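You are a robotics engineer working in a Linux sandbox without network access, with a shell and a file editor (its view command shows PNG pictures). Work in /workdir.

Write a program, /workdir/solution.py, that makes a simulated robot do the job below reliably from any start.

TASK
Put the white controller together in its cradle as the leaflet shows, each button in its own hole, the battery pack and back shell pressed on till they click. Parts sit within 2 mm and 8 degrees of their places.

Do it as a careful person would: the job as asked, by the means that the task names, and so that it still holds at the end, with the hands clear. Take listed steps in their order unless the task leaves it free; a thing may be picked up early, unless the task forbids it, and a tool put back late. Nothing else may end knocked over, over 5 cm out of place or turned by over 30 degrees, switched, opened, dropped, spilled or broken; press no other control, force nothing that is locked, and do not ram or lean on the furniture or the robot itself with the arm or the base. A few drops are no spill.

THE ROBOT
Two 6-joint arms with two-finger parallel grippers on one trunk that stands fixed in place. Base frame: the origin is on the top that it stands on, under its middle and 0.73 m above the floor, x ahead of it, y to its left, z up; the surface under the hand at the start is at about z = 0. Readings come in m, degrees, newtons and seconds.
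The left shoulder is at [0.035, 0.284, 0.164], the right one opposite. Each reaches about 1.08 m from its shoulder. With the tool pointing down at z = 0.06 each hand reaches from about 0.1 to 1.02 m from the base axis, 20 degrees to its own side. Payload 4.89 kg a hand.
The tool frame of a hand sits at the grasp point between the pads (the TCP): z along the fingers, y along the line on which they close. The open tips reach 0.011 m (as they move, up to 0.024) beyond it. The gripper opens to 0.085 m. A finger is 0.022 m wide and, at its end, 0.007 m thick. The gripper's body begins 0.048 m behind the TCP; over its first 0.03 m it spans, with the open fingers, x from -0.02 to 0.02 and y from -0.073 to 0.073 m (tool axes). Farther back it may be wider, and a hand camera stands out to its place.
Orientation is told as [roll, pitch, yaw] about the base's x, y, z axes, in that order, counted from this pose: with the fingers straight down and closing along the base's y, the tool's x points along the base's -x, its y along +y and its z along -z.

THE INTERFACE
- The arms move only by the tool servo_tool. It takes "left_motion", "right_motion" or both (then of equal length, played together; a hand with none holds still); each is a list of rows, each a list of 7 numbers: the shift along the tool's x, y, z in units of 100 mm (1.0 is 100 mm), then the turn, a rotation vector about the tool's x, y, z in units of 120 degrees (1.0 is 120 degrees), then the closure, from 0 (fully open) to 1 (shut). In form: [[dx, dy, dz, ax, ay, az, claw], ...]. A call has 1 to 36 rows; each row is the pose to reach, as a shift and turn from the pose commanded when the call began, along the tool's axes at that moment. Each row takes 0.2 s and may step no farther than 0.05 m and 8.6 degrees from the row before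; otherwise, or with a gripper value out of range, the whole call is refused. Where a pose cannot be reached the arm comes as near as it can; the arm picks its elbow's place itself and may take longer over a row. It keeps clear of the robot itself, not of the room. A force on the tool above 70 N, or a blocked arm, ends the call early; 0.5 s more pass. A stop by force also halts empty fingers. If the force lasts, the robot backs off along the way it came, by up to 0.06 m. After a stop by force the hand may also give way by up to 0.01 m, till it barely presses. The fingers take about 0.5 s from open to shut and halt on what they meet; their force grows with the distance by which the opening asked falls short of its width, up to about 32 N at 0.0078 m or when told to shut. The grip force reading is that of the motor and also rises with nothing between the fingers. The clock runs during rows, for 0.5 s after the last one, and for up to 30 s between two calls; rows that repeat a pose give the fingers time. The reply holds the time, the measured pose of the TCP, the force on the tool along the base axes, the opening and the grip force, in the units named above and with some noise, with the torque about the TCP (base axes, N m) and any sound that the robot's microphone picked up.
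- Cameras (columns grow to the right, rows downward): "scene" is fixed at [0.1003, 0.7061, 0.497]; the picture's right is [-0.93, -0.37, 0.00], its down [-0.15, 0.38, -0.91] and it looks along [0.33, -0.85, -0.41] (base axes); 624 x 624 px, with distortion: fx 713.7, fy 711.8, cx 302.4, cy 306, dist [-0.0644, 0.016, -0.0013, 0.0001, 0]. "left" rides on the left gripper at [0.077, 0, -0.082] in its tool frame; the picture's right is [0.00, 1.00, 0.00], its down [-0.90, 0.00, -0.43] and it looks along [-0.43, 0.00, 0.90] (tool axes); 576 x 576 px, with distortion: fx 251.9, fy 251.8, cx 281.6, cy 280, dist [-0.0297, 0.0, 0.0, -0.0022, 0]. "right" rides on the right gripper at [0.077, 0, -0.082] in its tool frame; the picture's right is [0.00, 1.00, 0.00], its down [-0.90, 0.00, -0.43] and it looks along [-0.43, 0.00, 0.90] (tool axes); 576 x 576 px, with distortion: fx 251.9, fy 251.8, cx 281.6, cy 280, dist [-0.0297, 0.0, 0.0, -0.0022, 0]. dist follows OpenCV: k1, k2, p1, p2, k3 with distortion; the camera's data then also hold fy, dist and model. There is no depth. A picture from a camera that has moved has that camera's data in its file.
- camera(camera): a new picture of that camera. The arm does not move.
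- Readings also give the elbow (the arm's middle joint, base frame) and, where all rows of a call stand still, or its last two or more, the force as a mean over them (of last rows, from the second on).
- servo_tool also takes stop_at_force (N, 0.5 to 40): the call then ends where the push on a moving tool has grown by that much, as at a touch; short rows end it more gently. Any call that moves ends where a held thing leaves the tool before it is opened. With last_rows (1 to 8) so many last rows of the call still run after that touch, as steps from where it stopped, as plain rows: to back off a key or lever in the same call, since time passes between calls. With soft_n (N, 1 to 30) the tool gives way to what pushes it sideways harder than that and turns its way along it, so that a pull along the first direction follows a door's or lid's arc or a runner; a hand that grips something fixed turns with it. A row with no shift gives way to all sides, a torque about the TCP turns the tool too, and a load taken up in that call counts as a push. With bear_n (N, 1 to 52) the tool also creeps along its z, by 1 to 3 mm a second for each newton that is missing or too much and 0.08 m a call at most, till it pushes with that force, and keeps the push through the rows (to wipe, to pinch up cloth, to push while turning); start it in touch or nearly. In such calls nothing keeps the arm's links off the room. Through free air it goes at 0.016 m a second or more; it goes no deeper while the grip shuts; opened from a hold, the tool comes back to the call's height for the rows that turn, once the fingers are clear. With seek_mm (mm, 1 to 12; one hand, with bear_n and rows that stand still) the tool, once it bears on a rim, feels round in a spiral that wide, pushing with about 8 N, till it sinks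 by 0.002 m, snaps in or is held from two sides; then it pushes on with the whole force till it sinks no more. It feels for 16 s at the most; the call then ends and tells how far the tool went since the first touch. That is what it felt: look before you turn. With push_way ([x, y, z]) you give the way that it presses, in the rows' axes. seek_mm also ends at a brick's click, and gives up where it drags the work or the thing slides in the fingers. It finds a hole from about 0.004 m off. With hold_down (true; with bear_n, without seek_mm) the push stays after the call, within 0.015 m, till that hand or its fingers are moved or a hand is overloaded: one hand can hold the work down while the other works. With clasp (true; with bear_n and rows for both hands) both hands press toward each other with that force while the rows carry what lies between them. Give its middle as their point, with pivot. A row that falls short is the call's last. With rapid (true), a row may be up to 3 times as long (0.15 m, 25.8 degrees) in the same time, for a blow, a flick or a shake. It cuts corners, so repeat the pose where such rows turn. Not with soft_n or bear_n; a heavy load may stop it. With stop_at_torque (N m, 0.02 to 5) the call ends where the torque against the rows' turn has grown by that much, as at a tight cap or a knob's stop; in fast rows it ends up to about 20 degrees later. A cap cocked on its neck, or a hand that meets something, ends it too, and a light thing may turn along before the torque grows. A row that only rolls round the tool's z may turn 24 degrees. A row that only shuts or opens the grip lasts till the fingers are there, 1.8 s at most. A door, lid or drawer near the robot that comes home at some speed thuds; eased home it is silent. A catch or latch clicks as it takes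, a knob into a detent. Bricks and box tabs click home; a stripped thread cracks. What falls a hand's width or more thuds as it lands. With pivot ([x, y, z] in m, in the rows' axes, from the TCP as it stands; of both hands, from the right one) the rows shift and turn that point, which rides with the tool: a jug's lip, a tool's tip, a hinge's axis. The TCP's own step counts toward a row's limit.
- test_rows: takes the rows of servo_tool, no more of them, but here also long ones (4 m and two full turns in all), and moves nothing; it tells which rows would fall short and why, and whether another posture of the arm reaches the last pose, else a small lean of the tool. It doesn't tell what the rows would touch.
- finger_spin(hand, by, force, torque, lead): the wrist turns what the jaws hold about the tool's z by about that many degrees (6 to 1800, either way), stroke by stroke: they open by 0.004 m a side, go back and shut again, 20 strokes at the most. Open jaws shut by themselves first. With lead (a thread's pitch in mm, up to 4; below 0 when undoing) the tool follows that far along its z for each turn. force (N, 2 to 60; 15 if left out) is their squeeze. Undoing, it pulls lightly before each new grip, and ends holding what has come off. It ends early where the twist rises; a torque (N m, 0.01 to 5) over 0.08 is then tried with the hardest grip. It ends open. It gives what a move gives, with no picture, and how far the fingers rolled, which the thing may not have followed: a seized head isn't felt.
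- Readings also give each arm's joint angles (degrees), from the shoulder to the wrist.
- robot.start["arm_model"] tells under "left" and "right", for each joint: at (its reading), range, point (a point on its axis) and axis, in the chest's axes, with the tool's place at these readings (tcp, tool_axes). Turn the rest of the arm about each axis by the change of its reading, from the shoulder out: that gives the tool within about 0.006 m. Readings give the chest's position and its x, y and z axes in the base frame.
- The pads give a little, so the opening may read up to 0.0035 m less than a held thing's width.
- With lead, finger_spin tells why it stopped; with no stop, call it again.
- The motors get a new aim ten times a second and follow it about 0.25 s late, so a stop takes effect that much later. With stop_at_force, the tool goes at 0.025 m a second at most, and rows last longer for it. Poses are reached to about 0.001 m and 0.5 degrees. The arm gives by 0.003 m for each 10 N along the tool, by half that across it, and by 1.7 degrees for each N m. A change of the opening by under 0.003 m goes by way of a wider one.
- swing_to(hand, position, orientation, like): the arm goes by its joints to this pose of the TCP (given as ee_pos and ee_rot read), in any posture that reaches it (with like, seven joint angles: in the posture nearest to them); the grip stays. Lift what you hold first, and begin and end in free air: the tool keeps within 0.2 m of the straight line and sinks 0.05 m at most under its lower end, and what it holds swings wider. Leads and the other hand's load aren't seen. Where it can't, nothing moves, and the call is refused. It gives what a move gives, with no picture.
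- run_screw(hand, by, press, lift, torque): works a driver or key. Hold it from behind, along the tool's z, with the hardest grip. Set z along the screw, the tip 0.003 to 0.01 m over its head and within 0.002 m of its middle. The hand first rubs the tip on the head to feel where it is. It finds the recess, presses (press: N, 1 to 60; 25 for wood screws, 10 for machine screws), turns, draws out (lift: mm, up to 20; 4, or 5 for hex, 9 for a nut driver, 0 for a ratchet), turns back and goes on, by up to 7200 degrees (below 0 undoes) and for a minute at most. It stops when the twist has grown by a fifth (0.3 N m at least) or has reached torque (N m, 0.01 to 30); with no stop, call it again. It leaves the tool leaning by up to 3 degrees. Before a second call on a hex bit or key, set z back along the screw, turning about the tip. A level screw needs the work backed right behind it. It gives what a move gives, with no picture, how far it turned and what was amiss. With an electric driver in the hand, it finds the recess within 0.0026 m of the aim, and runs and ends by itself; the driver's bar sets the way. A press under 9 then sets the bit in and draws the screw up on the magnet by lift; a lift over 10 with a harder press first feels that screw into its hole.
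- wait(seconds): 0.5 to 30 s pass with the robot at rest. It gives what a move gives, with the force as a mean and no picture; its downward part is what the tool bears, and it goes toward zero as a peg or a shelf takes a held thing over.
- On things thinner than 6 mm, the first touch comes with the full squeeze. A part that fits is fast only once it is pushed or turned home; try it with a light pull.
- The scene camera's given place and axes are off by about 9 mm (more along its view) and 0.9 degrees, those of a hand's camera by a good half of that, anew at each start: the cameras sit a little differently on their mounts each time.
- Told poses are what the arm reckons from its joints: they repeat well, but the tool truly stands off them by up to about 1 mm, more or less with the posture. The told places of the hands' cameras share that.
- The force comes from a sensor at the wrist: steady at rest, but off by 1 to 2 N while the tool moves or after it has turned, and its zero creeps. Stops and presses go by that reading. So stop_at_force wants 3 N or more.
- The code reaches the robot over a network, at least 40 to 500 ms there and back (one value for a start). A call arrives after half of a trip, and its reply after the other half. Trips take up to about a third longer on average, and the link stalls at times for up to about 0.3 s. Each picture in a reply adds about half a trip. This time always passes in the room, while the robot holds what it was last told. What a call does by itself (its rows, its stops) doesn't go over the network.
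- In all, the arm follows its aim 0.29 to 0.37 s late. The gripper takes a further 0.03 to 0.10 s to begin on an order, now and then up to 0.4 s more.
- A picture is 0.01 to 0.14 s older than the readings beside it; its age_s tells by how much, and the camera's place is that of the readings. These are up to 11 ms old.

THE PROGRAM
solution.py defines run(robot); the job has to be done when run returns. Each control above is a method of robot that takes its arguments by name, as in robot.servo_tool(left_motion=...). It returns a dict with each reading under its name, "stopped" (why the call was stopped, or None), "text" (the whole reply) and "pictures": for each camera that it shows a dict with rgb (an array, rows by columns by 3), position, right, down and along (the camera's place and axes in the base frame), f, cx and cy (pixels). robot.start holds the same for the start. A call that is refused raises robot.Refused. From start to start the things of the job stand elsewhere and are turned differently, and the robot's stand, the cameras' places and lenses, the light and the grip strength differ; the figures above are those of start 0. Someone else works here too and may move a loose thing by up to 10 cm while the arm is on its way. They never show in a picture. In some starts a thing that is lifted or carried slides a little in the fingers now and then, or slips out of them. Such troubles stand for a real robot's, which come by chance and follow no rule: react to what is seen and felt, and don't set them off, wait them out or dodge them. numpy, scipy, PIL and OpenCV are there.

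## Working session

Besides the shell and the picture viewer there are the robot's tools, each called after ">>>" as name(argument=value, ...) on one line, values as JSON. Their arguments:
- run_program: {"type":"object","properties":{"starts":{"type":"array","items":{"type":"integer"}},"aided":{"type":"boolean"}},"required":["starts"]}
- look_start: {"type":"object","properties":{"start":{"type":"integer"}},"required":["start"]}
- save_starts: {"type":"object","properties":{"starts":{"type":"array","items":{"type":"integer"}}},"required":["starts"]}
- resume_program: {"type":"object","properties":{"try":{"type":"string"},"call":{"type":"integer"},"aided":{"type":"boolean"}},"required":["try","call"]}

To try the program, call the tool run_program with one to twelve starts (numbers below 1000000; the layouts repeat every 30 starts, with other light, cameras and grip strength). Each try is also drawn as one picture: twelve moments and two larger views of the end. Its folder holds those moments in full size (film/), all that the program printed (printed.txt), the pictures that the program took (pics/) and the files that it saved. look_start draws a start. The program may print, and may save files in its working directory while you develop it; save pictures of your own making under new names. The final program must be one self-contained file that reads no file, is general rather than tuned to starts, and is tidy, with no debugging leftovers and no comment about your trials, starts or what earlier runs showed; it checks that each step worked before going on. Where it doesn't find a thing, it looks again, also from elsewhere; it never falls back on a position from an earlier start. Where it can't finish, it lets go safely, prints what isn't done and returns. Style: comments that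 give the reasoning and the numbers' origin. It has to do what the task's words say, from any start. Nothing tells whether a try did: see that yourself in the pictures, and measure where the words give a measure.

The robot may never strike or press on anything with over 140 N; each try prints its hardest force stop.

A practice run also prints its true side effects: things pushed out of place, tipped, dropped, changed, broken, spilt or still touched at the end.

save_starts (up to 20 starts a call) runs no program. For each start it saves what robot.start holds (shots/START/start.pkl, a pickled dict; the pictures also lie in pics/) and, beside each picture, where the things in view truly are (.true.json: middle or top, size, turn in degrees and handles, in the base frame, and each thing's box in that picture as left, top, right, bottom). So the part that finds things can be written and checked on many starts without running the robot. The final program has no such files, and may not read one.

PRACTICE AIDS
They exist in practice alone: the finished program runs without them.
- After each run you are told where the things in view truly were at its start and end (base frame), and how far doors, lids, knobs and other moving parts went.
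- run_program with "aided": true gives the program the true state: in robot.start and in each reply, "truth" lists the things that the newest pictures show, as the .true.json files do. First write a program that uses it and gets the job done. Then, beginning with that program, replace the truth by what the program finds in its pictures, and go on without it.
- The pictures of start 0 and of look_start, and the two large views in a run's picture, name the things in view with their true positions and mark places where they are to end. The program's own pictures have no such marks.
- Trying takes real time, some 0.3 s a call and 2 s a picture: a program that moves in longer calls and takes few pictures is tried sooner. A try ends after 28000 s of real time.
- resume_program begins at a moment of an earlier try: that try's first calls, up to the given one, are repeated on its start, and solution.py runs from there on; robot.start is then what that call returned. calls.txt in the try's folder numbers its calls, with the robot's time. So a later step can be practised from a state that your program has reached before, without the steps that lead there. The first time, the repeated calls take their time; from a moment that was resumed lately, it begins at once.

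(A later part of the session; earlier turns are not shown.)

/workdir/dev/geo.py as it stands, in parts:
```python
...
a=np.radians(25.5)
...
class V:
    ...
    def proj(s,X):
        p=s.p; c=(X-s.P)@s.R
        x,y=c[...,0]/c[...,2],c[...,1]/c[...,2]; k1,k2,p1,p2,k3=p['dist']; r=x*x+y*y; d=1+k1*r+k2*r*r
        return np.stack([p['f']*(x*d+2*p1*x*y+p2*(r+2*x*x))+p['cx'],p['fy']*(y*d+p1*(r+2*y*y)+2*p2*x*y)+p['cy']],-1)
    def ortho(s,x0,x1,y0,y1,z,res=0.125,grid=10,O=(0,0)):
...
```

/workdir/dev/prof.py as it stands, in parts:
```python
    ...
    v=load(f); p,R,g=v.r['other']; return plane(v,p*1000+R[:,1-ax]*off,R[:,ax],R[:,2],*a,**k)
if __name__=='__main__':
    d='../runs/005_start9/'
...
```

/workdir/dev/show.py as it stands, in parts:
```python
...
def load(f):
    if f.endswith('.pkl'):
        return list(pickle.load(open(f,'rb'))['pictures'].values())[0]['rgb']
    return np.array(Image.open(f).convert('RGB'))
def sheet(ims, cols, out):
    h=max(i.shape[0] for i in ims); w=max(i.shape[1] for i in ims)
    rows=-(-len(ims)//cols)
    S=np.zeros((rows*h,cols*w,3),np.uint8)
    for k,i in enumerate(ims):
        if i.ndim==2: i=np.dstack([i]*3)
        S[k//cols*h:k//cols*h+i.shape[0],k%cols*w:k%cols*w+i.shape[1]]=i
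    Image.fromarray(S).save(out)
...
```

View /workdir/start0/pics/000_scene.png

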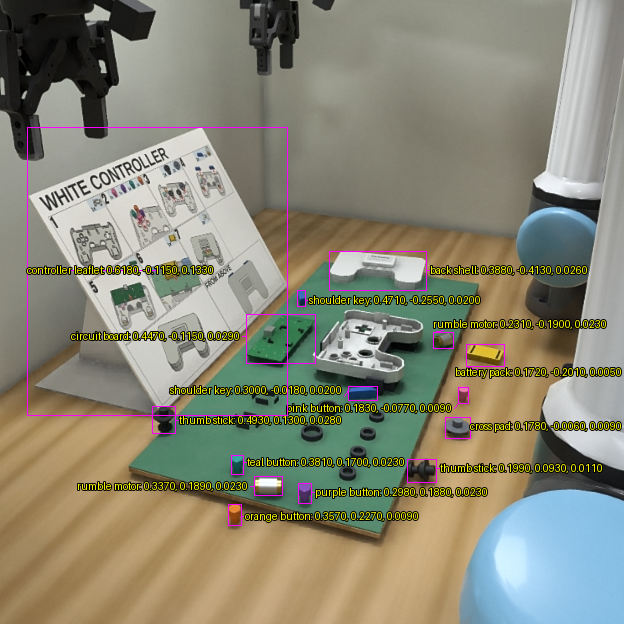

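```bash
cd /workdir; ls v shots/0 shots/0/pics; python dev/show.py v/a.png runs/003_start9/left_00.pkl runs/003_start9/left_03.pkl runs/003_start9/left_08.pkl runs/003_start9/right_12.pkl -c 2 -s 1.3; cat shots/9/pics/*left.true.json | head -60
```

```text
shots/0:
pics
start.pkl

shots/0/pics:
000_left.json
000_left.png
000_left.true.json
000_right.json
000_right.png
000_right.true.json
000_scene.json
000_scene.png
000_scene.true.json

v:
a.png
b.png
scenes0.png
scenes12.png
scenes18.png
scenes6.png
{"time_s": 0.0, "things": [{"name": "orange button", "centre": [0.401, -0.019, 0.023], "size": [0.012, 0.012, 0.018], "yaw": -103.0, "tilt": 0, "foot_top_z": [0.014, 0.032], "box": [0, -27, 24, -12]}, {"name": "teal button", "centre": [0.331, 0.124, 0.023], "size": [0.012, 0.012, 0.018], "yaw": 77.0, "tilt": 0, "foot_top_z": [0.014, 0.032]}, {"name": "pink button", "centre": [0.243, 0.202, 0.023], "size": [0.012, 0.012, 0.018], "yaw": -179.0, "tilt": 0, "foot_top_z": [0.014, 0.032]}, {"name": "thumb stick", "centre": [0.226, 0.144, 0.028], "size": [0.025, 0.025, 0.028], "yaw": 35.0, "tilt": 0, "foot_top_z": [0.014, 0.042]}, {"name": "thumb stick", "centre": [0.505, -0.034, 0.014], "size": [0.025, 0.025, 0.028], "yaw": -10.0, "tilt": 0, "foot_top_z": [0.0, 0.028], "box": [22, 81, 55, 109]}, {"name": "cross pad", "centre": [0.461, 0.076, 0.023], "size": [0.029, 0.029, 0.018], "yaw": -32.0, "tilt": 0, "foot_top_z": [0.014, 0.032], "box": [100, 24, 132, 61]}, {"name": "rumble motor", "centre": [0.384, 0.14, 0.023], "size": [0.018, 0.027, 0.018], "yaw": -94.0, "tilt": 0, "foot_top_z": [0.014, 0.032]}, {"name": "rumble motor", "centre": [0.459, 0.173, 0.023], "size": [0.018, 0.027, 0.018], "yaw": -180.0, "tilt": 0, "foot_top_z": [0.014, 0.032], "box": [192, 26, 222, 50]}, {"name":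 "shoulder key", "centre": [0.307, 0.042, 0.02], "size": [0.035, 0.009, 0.013], "yaw": -72.0, "tilt": 0, "foot_top_z": [0.014, 0.027]}, {"name": "shoulder key", "centre": [0.304, -0.412, 0.02], "size": [0.035, 0.009, 0.013], "yaw": 77.0, "tilt": 0, "foot_top_z": [0.014, 0.027]}, {"name": "circuit board", "centre": [0.447, -0.115, 0.029], "size": [0.132, 0.052, 0.011], "yaw": -90.0, "tilt": 0, "foot_top_z": [0.023, 0.034], "box": [-31, -1, 13, 64]}, {"name": "battery pack", "centre": [0.219, -0.211, 0.019], "size": [0.046, 0.03, 0.01], "yaw": 0.0, "tilt": 0, "foot_top_z": [0.014, 0.024]}, {"name": "back shell", "centre": [0.421, -0.34, 0.026], "size": [0.156, 0.117, 0.024], "yaw": -47.0, "tilt": 0, "foot_top_z": [0.014, 0.038]}, {"name": "controller leaflet", "centre": [0.63, -0.115, 0.133], "size": [0.42, 0.193, 0.265], "yaw": -90.0, "tilt": 0, "foot_top_z": [0.0, 0.265], "box": [-37, 122, 181, 383]}, {"name": "front shell", "centre": [0.316, -0.115, 0.041], "size": [0.156, 0.117, 0.022], "yaw": -90.0, "tilt": 0, "foot_top_z": [0.03, 0.052]}, {"name": "green work board", "centre": [0.355, -0.115, 0.019], "size": [0.64, 0.28, 0.037], "yaw": -90.0, "tilt": 0, "foot_top_z": [0.0, 0.037], "box": [-33, -37, 243, 93]}]}
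```

View /workdir/v/a.png

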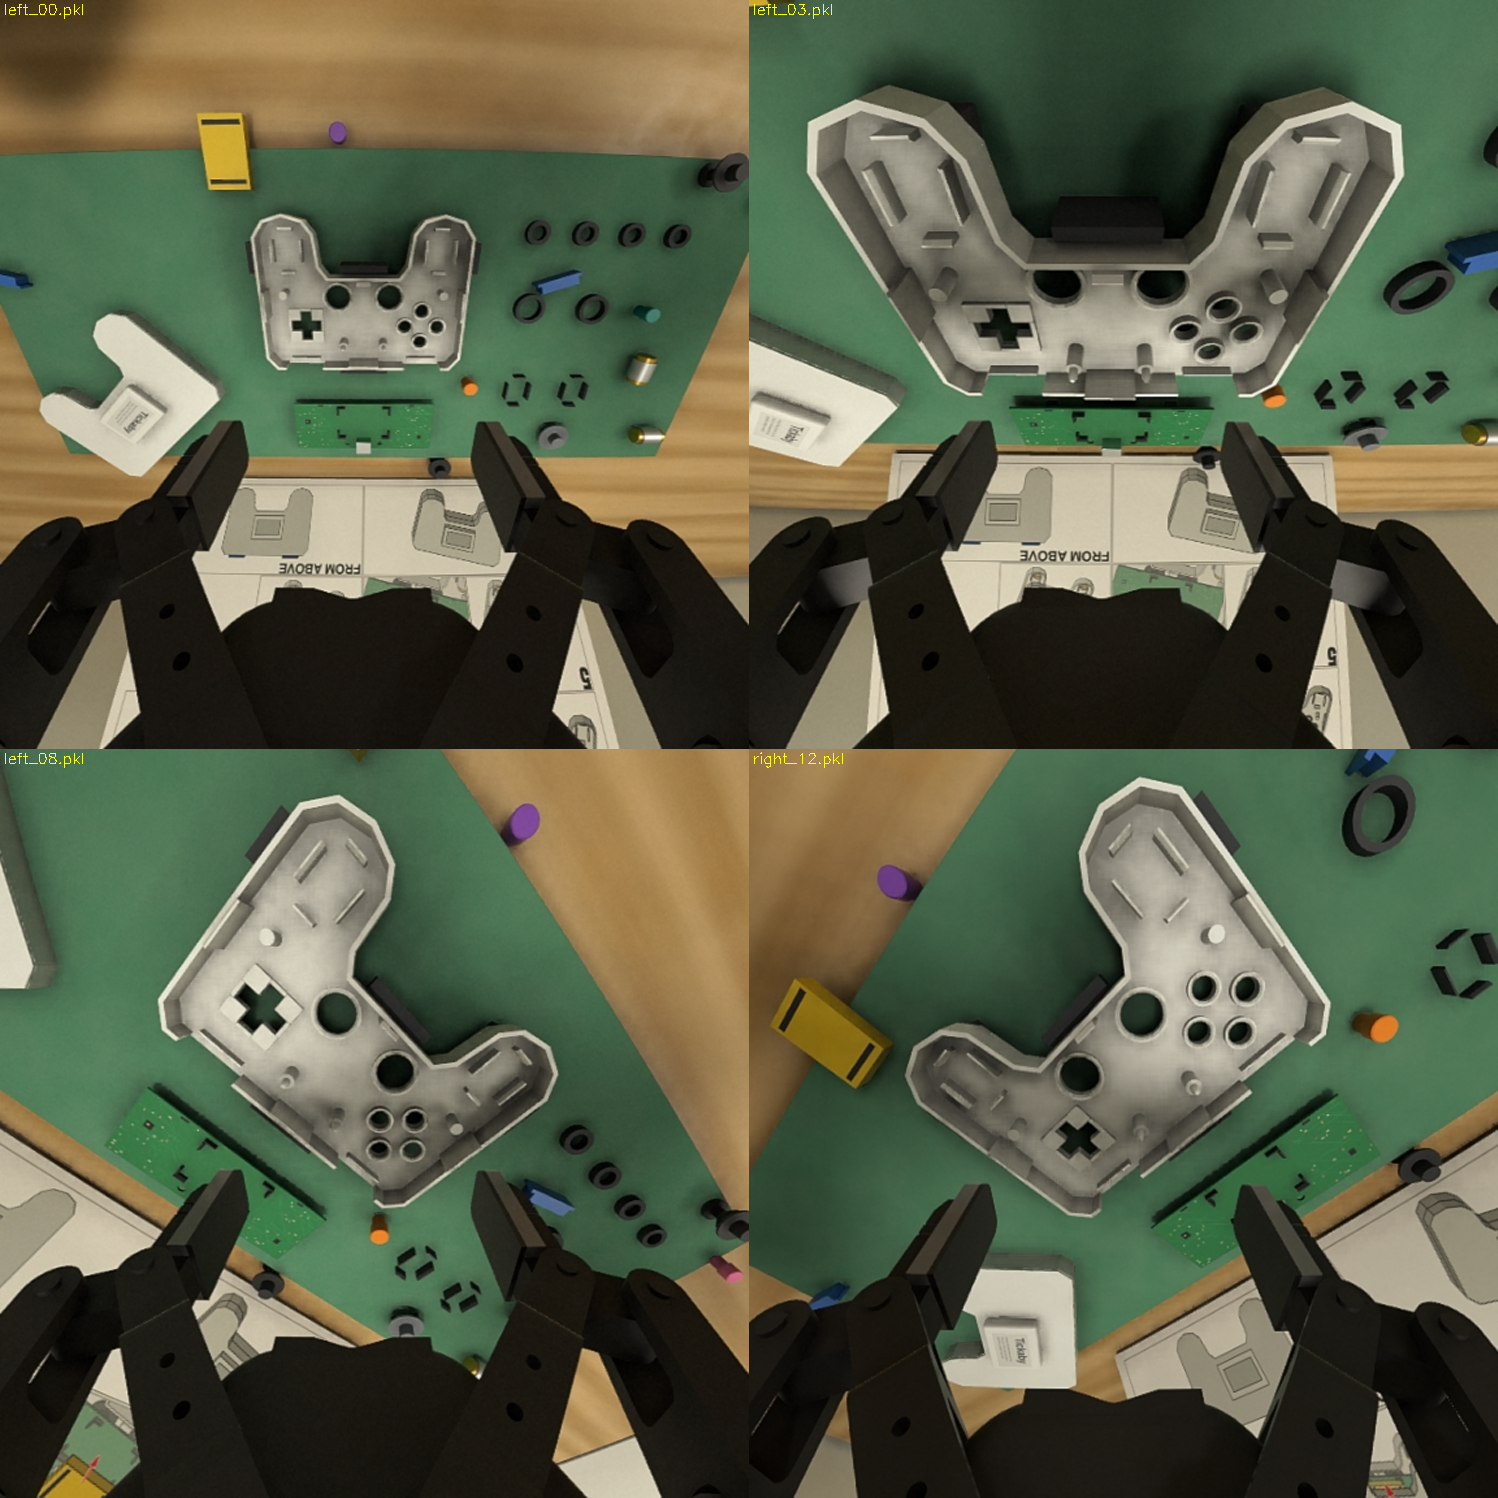

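```bash
cd /workdir/dev; cat > t1.py <<'E'
from geo import *
po=pickle.load(open('poses9.pkl','rb'))
O=np.array([330,-115,0])
for k,(P,R) in po.items(): print(k,(P-O).round(0),R[:,2].round(2))
E
python t1.py; python show.py ../v/a.png ../runs/005_start9/batt_{0,1,2,3}.pkl ../runs/005_start9/back_{3,4}.pkl -c 3 -s 1.2 -b 60 0 520 360 -r
```

```text
left_00.pkl [-73.   3. 288.] [ 0.42 -0.   -0.91]
left_01.pkl [-47.   3. 191.] [ 0.42 -0.   -0.91]
left_02.pkl [ -7.   3. 186.] [ 0.18 -0.   -0.98]
left_03.pkl [-88.   3. 138.] [ 0.77 -0.   -0.64]
left_04.pkl [-81.  43. 130.] [ 0.77 -0.   -0.64]
left_05.pkl [-81. -37. 130.] [ 0.77 -0.   -0.64]
left_06.pkl [-43.  48. 177.] [ 0.42 -0.   -0.91]
left_07.pkl [-44. -42. 177.] [ 0.42 -0.   -0.91]
left_08.pkl [-38. -26. 191.] [ 0.3   0.3  -0.91]
left_09.pkl [-11. -39. 191.] [ 0.    0.42 -0.91]
left_10.pkl [-11. -93. 152.] [ 0.    0.77 -0.64]
left_11.pkl [ 16. -50. 183.] [-0.26  0.45 -0.85]
left_12.pkl [-22.  18. 191.] [ 0.2  -0.26 -0.95]
left_13.pkl [  8.  22. 191.] [-0.12 -0.32 -0.94]
left_14.pkl [ 17.  78. 158.] [-0.18 -0.68 -0.71]
left_15.pkl [ 31.   3. 188.] [-0.39 -0.14 -0.91]
left_16.pkl [ 35. -20. 185.] [-0.45  0.11 -0.89]
right_00.pkl [-74.   0. 278.] [ 0.43 -0.   -0.9 ]
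right_01.pkl [-48.   1. 182.] [ 0.43 -0.   -0.9 ]
right_02.pkl [-10.   0. 177.] [ 0.18 -0.   -0.98]
right_03.pkl [-84.   1. 128.] [ 0.77 -0.   -0.63]
right_04.pkl [-78.  40. 121.] [ 0.77 -0.   -0.64]
right_05.pkl [-78. -39. 121.] [ 0.77 -0.   -0.63]
right_06.pkl [-44.  46. 167.] [ 0.43 -0.   -0.9 ]
right_07.pkl [-44. -44. 167.] [ 0.43 -0.   -0.9 ]
right_08.pkl [-36. -28. 181.] [ 0.31  0.31 -0.9 ]
right_09.pkl [ -9. -40. 181.] [ 0.01  0.43 -0.9 ]
right_10.pkl [ -8. -89. 144.] [ 0.01  0.77 -0.64]
right_11.pkl [ 20. -28. 181.] [-0.3   0.31 -0.9 ]
right_12.pkl [-36.  28. 181.] [ 0.3 -0.3 -0.9]
right_13.pkl [ -8.  40. 181.] [-0.01 -0.43 -0.9 ]
right_14.pkl [ -8.  89. 144.] [-0.   -0.77 -0.64]
right_15.pkl [ 20.  27. 182.] [-0.31 -0.3  -0.9 ]
right_16.pkl [ 22.  25. 182.] [-0.33 -0.27 -0.9 ]
```

View /workdir/v/a.png

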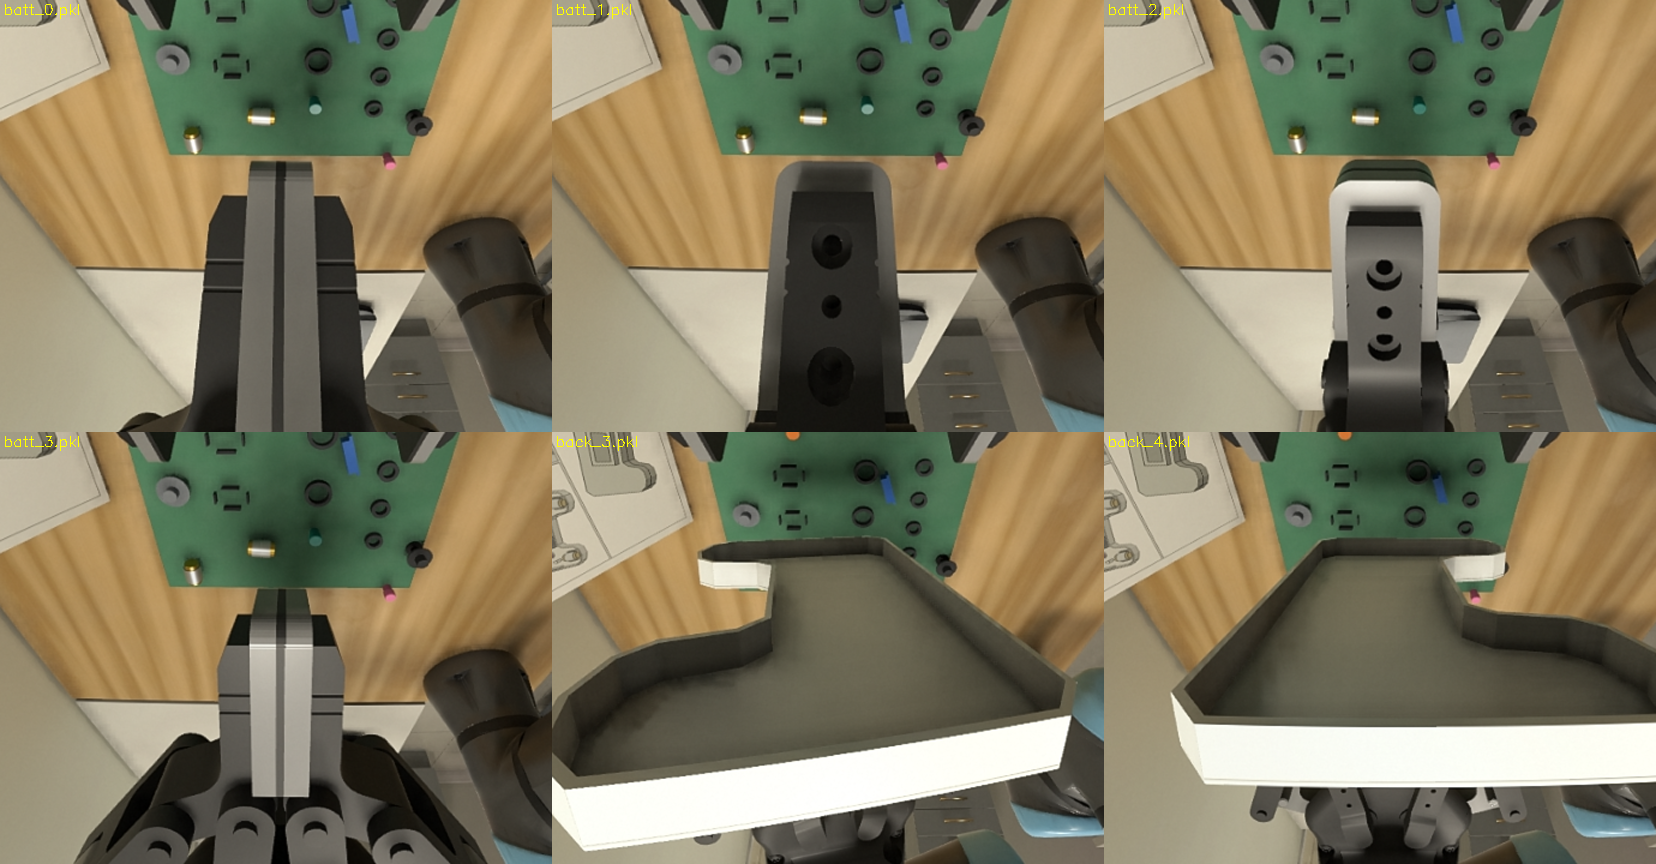

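```bash
cd /workdir/dev; cat > t1.py <<'E'
from geo import *
po=pickle.load(open('poses9.pkl','rb'))
O=np.array([330,-115,0])
def L(n):
    v=V('../runs/003_start9/'+n+'.pkl'); v.P,v.R=po[n+'.pkl']; return v
def crop(v,X,h,s):
    u=v.proj(O+np.array(X,float)); M=np.array([[-s,0,s*u[0]+h*s],[0,-s,s*u[1]+h*s]])
    im=cv2.warpAffine(v.rgb,M,(int(2*h*s),)*2,flags=cv2.INTER_CUBIC); cv2.putText(im,v.name,(3,14),0,.5,(255,255,0)); return im
if __name__=='__main__':
    sheet([crop(L('right_04'),(40,48,40),45,6),crop(L('right_14'),(40,48,40),60,4.5),crop(L('left_14'),(40,48,40),55,4.9),crop(L('right_04'),(-46,55,36),90,3),crop(L('right_14'),(-46,55,36),75,3.6),crop(L('right_03'),(26,0,42),50,5.4)],3,'../v/a.png')
E
python t1.py
```

```text
(no output)
```

View /workdir/v/a.png

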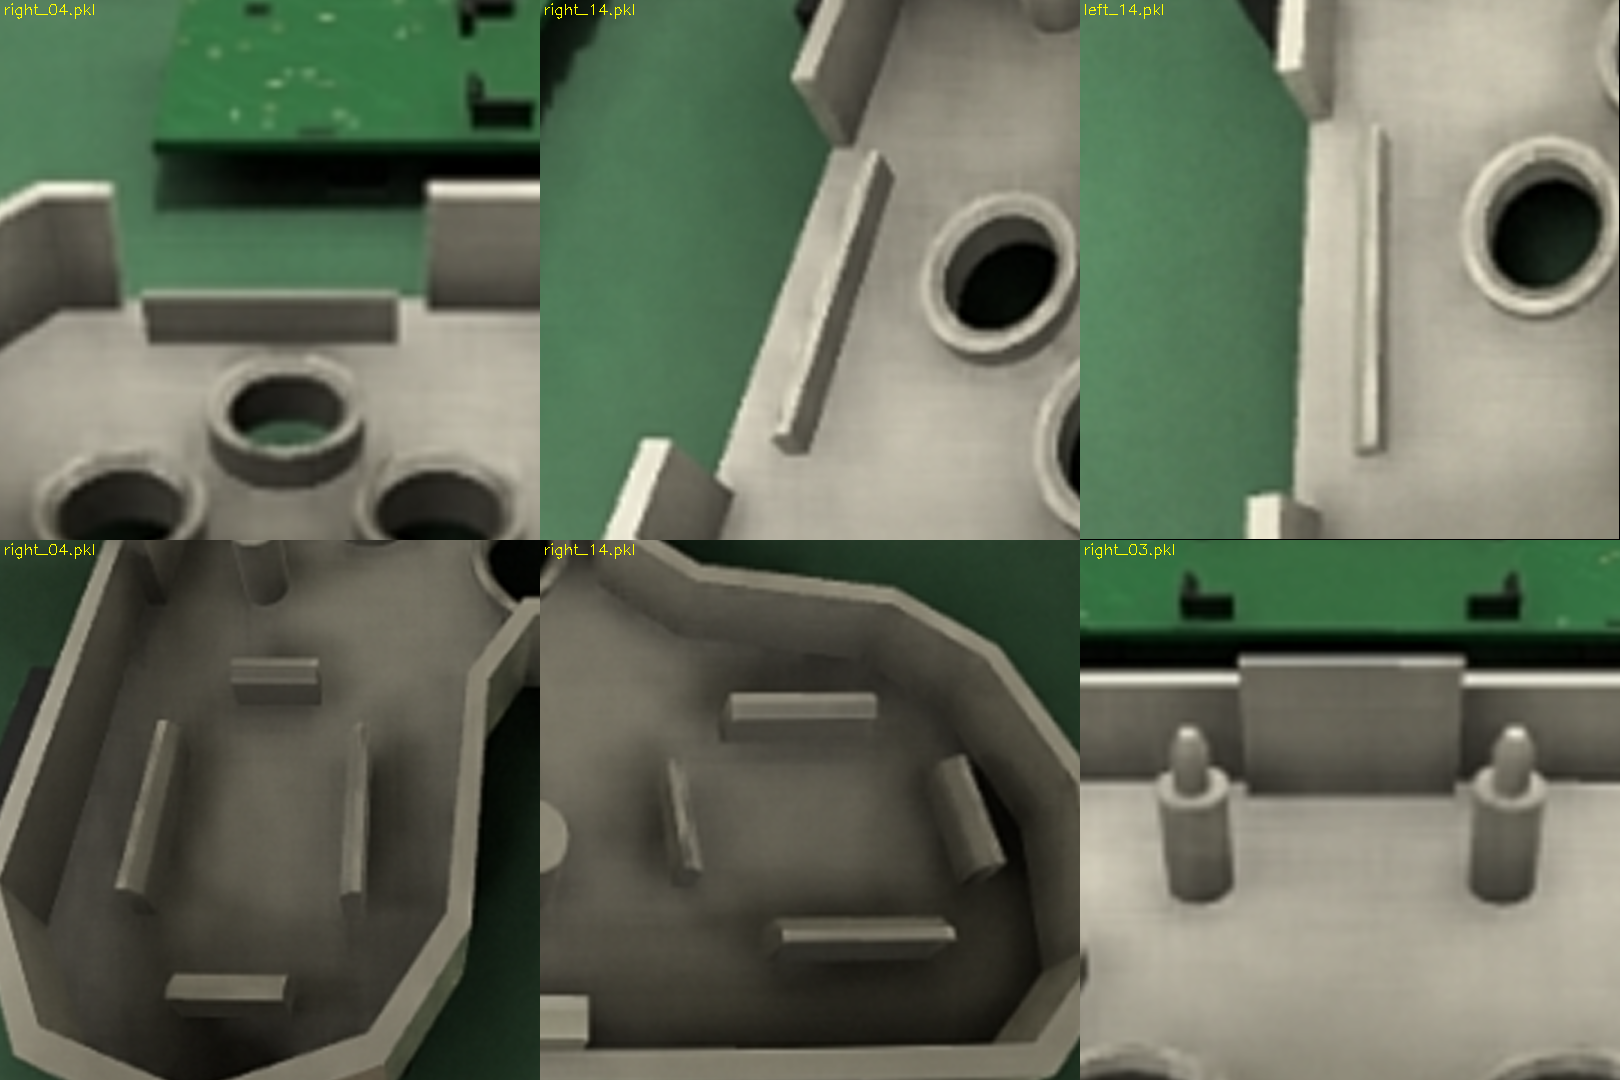

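```bash
cd /workdir/dev; cat > t2.py <<'E'
from t1 import *
C=[('right_04',(40,48,40),45,6),('right_14',(40,48,40),60,4.5),('left_14',(40,48,40),55,4.9),('right_04',(-46,55,36),90,3),('right_14',(-46,55,36),75,3.6),('right_03',(26,0,42),50,5.4)]
def ray(x,y):
    k=int(y//540)*3+int(x//540); n,X,h,s=C[k]; v=L(n); u=v.proj(O+np.array(X,float)); px=u+h-np.array([x%540,y%540])/s
    p=v.p; K=np.array([[p['f'],0,p['cx']],[0,p['fy'],p['cy']],[0,0,1]]); q=cv2.undistortPoints(px.reshape(1,1,2),K,np.array(p['dist'])).ravel()
    d=v.R@np.r_[q,1]; return v.P-O,d/np.linalg.norm(d)
def tri(*pts):
    A=0;b=0; rs=[ray(*p) for p in pts]
    for P,d in rs: M=np.eye(3)-np.outer(d,d); A=A+M; b=b+M@P
    X=np.linalg.solve(A,b); return X.round(2),[np.linalg.norm(np.cross(X-P,d)).round(2) for P,d in rs]
def at(p,ax,val):
    P,d=ray(*p); return (P+d*(val-P[ax])/d[ax]).round(2)
print('rib base inner end',tri((397,342),(894,180)))
print('rib base outer end',tri((149,342),(808,453)))
print('rib top inner',tri((398,295),(877,151),(1379,123)))
print('rib top outer',tri((143,295),(785,440),(1378,446)))
print('wall base in',tri((428,309),(849,147),(1332,118)))
print('wall base out',tri((122,309),(732,490)))
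print('wall top in',tri((427,183),(793,76),(1279,68)),tri((427,196),(808,82),(1300,70)))
print('wall top out',tri((112,184),(644,439),(1249,497)),tri((113,197),(671,440),(1280,495)))
print('floor edge',at((1300,300),0,45),at((780,300),0,45),at((130,300),0,45))
print('nest far rib top',tri((232,659),(700,872)),tri((319,659),(676,758)),'base',at((235,703),2,32),at((321,703),2,32))
print('nest near rib top',tri((166,997),(1003,862)),tri((288,997),(964,756)))
print('nest inner rib top',tri((363,722),(731,693)),tri((358,893),(877,693)),'base',at((722,740),2,32),at((865,740),2,32))
print('nest outer rib top',tri((160,720),(782,938)),tri((117,887),(955,938)),'base',at((152,908),2,32),at((181,748),2,32))
print('pin base',at((1200,903),2,32),at((1502,903),2,32),at((1168,885),2,32),at((1234,885),2,32))
for x in (25,26,27): print('pin',at((1193,785),0,x),at((1188,730),0,x),at((1510,785),0,x),at((1173,765),0,x),at((1209,765),0,x),at((1158,785),0,x),at((1229,785),0,x))
print('tab',at((1248,795),2,32),at((1454,795),2,32),at((1240,660),0,41.5),at((1465,660),0,41.5),at((1150,780),2,32))
v=L('right_02'); w=L('right_06')
sheet([w.ortho(-75,0,25,85,37,.1,5,O),L('right_07').ortho(-75,0,-85,-25,37,.1,5,O),L('right_16').ortho(-25,50,20,80,36,.1,5,O)],3,'../v/a.png')
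E
python t2.py; python ba.py ee | head -3
```

```text
rib base inner end (array([38.13, 36.09, 32.74]), [np.float64(0.21), np.float64(0.21)])
rib base outer end (array([38.25, 59.95, 32.72]), [np.float64(0.11), np.float64(0.11)])
rib top inner (array([38.14, 36.07, 38.38]), [np.float64(0.14), np.float64(0.12), np.float64(0.11)])
rib top outer (array([38.08, 60.3 , 38.27]), [np.float64(0.4), np.float64(0.33), np.float64(0.18)])
wall base in (array([43.53, 32.91, 32.86]), [np.float64(0.17), np.float64(0.17), np.float64(0.17)])
wall base out (array([43.44, 63.02, 33.01]), [np.float64(0.07), np.float64(0.07)])
wall top in (array([45.03, 33.1 , 46.54]), [np.float64(0.13), np.float64(0.03), np.float64(0.12)]) (array([43.53, 33.28, 45.98]), [np.float64(0.02), np.float64(0.13), np.float64(0.11)])
wall top out (array([45.44, 63.  , 46.12]), [np.float64(0.01), np.float64(0.01), np.float64(0.01)]) (array([43.48, 62.94, 45.8 ]), [np.float64(0.25), np.float64(0.03), np.float64(0.27)])
floor edge [45.   48.4  35.14] [45.   48.01 33.16] [45.   62.47 32.94]
nest far rib top (array([-31.71,  61.39,  40.67]), [np.float64(0.6), np.float64(0.6)]) (array([-31.41,  51.09,  40.56]), [np.float64(0.32), np.float64(0.32)]) base [-32.2   61.75  32.  ] [-32.12  51.2   32.  ]
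nest near rib top (array([-62.73,  61.16,  39.74]), [np.float64(0.05), np.float64(0.05)]) (array([-62.75,  50.9 ,  39.73]), [np.float64(0.25), np.float64(0.25)])
nest inner rib top (array([-38.85,  45.11,  41.27]), [np.float64(0.25), np.float64(0.25)]) (array([-55.08,  44.98,  41.22]), [np.float64(0.03), np.float64(0.03)]) base [-39.22  46.29  32.  ] [-55.99  46.39  32.  ]
nest outer rib top (array([-38.66,  67.39,  40.73]), [np.float64(0.07), np.float64(0.07)]) (array([-54.8 ,  67.51,  40.83]), [np.float64(0.07), np.float64(0.07)]) base [-54.03  66.39  32.  ] [-37.77  67.12  32.  ]
pin base [22.78 15.86 32.  ] [ 22.82 -16.1   32.  ] [25.66 19.54 32.  ] [25.67 12.44 32.  ]
pin [25.   15.81 45.97] [25.   15.83 52.69] [ 25.   -16.06  45.99] [25.   17.63 48.46] [25.   14.04 48.46] [25.   19.34 45.97] [25.   12.19 45.97]
pin [26.   15.95 45.22] [26.   15.97 52.  ] [ 26.   -16.21  45.24] [26.   17.78 47.73] [26.   14.17 47.73] [26.   19.51 45.21] [26.   12.29 45.22]
pin [27.   16.09 44.46] [27.   16.11 51.3 ] [ 27.   -16.36  44.48] [27.   17.94 47.  ] [27.   14.29 47.  ] [27.   19.68 44.46] [27.   12.4  44.46]
tab [41.55 11.81 32.  ] [ 41.58 -12.18  32.  ] [41.5  11.86 50.41] [ 41.5  -12.41  50.41] [44.46 23.56 32.  ]
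{'zr': 46.38, 'w': 2.18, 'x0': 45.31, 'y0': 70.08, 'x1': 35.23, 'y1': 78.15, 'x2': -56.89, 'y2': 78.14, 'x3': -67.95, 'y3': 70.1, 'x4': -71.96, 'y4': 56.06, 'x5': -67.96, 'y5': 41.98, 'x6': -58.9, 'y6': 34.94, 'x7': -36.89, 'y7': 31.92, 'x8': -28.97, 'y8': 25.94, 'bx': 11.19, 'by': 46.04, 'bs': 13.02, 'br': 5.11, 'bz': 35.87, 'sx': -11.83, 'sy': 20.02, 'sr': 9.43, 'sz': 34.25, 'cx': 11.19, 'cy': -46.06, 'ca': 12.05, 'cw': 4.41, 'cz': 35.14, 'ox': 0.0, 'oy': 0.08, 'oyaw': -0.08}
[ 0.483  2.675 -6.031  0.456 -0.106 -0.232  0.842  0.411  3.587 -0.079 -0.175 -0.232]
left_00.pkl [ 0.232  0.036  0.163  0.003 -0.003  0.019] 362 0.109 [ 1.71   0.128 -0.291]
```

View /workdir/v/a.png

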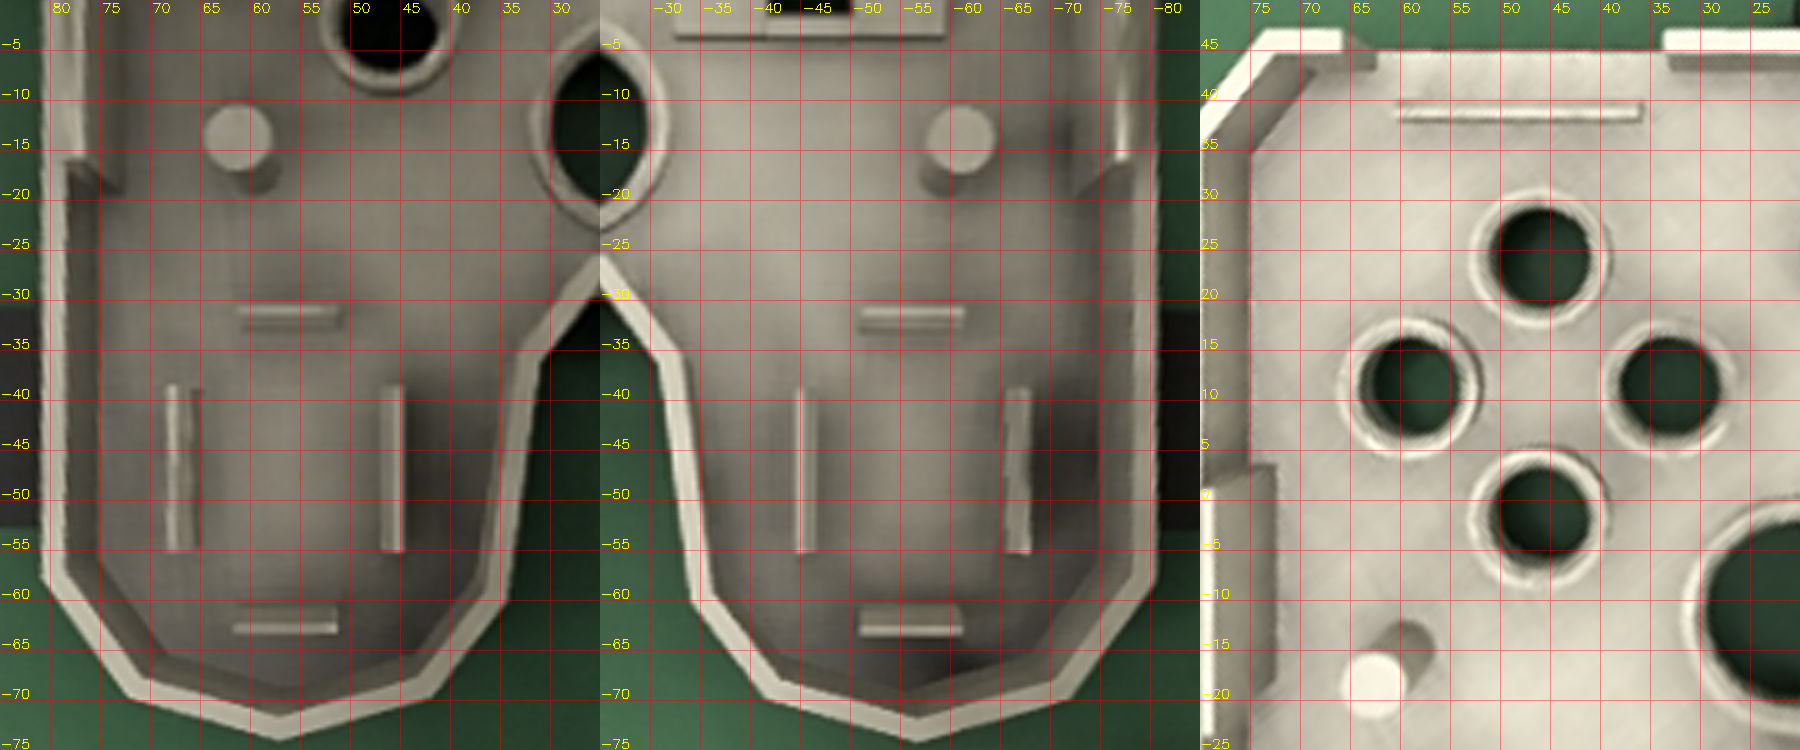

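```bash
cd /workdir/dev; ls ../runs/004_start9; python prof.py; python - <<'E'
import pickle,numpy as np
for s in (0,1,2,3,7,12):
    r=pickle.load(open(f'/workdir/shots/{s}/start.pkl','rb'))
    print(s,r['chest position'],np.round(r['chest axes'],4).tolist())
print(r['arm_model']); print(r.keys())
E
python show.py ../v/a.png ../runs/004_start9/{motor,cross,stick}_[0-4].pkl ../runs/005_start9/key_{0,1,2,3,4}.pkl -c 5 -s 1.6 -b 170 90 400 330 -r
```

```text
button_0.pkl
button_1.pkl
button_2.pkl
button_3.pkl
button_own.pkl
button_pre.pkl
calls.txt
claw000.pkl
claw020.pkl
claw040.pkl
claw060.pkl
claw070.pkl
claw080.pkl
claw090.pkl
claw100.pkl
cross_0.pkl
cross_1.pkl
cross_2.pkl
cross_3.pkl
cross_4.pkl
cross_5.pkl
cross_own.pkl
cross_pre.pkl
film
film.png
key_0.pkl
key_1.pkl
key_2.pkl
key_3.pkl
key_4.pkl
key_own.pkl
key_pre.pkl
motor_0.pkl
motor_1.pkl
motor_2.pkl
motor_3.pkl
motor_4.pkl
motor_own.pkl
motor_pre.pkl
pics
printed.txt
solution.py
stick_0.pkl
stick_1.pkl
stick_2.pkl
stick_3.pkl
stick_own.pkl
stick_pre.pkl
0 [0.0002, 0.0, 0.1642] [[1.0, 0.0004, 0.0], [-0.0004, 1.0, 0.0], [0.0, 0.0, 1.0]]
1 [0.0, -0.0002, 0.1639] [[1.0, 0.0, 0.0], [0.0, 1.0, 0.0], [0.0, 0.0, 1.0]]
2 [0.0001, -0.0001, 0.164] [[1.0, 0.0, 0.0], [0.0, 1.0, 0.0], [0.0, 0.0, 1.0]]
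3 [-0.0, -0.0002, 0.1638] [[1.0, 0.0, 0.0], [0.0, 1.0, 0.0], [0.0, 0.0, 1.0]]
7 [-0.0, 0.0, 0.1639] [[1.0, 0.0, 0.0], [0.0, 1.0, 0.0], [0.0, 0.0, 1.0]]
12 [0.0002, 0.0, 0.164] [[1.0, 0.0, 0.0], [0.0, 1.0, 0.0], [0.0, 0.0, 1.0]]
{'left': {'at': [14.84, 5.37, 0.0, 81.86, 87.24, 89.96, 14.85], 'range': [[-170.0, 170.0], [-95.0, 112.0], [0.0, 0.0], [2.0, 164.0], [-66.0, 273.0], [-170.0, 170.0], [-175.0, 175.0]], 'point': [[0.06, 0.42, 0.0], [0.0246, 0.2866, 0.0], [0.0246, 0.2866, 0.0], [0.0966, 0.4031, 0.4232], [0.4751, 0.3028, 0.4421], [0.4426, 0.18, 0.4421], [0.5392, 0.1543, 0.3422]], 'axis': [[0.0, 0.0, -1.0], [0.2562, 0.9666, 0.0], [0.0, 0.0, 0.0], [0.2562, 0.9666, 0.0], [-0.2562, -0.9666, 0.0], [0.9666, -0.2562, 0.0003], [-0.0001, 0.0007, 1.0]], 'slides': [False, False, False, False, False, False, False], 'tcp': [0.5393, 0.1542, 0.2001], 'tool_axes': [[-1.0, -0.0002, -0.0001], [-0.0002, 1.0, -0.0007], [0.0001, -0.0007, -1.0]]}, 'right': {'at': [4.6, -4.48, 0.0, 102.87, 98.42, 90.0, 4.62], 'range': [[-170.0, 170.0], [-95.0, 112.0], [0.0, 0.0], [2.0, 164.0], [-66.0, 273.0], [-170.0, 170.0], [-175.0, 175.0]], 'point': [[0.06, -0.42, 0.0], [0.0489, -0.2824, 0.0], [0.0489, -0.2824, 0.0], [0.0263, -0.4157, 0.4237], [0.4129, -0.3846, 0.3666], [0.4027, -0.258, 0.3666], [0.5024, -0.25, 0.2666]], 'axis': [[0.0, 0.0, 1.0], [-0.0802, 0.9968, 0.0], [0.0, 0.0, 0.0], [-0.0802, 0.9968, 0.0], [0.0802, -0.9968, 0.0], [-0.9968, -0.0802, -0.0005], [0.0005, 0.0, -1.0]], 'slides': [False, False, False, False, False, False, False], 'tcp': [0.5025, -0.25, 0.1246], 'tool_axes': [[-1.0, 0.0004, -0.0005], [0.0004, 1.0, 0.0], [0.0005, 0.0, -1.0]]}}
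dict_keys(['stopped', 'text', 'time_s', 'left_ee_pos', 'left_ee_rot', 'left_contact_force', 'left_wrist_torque', 'left_finger_gap', 'left_gripper_force', 'left_joint angles', 'left_elbow', 'right_ee_pos', 'right_ee_rot', 'right_contact_force', 'right_wrist_torque', 'right_finger_gap', 'right_gripper_force', 'right_joint angles', 'right_elbow', 'chest position', 'chest axes', 'pictures', 'arm_model'])
```

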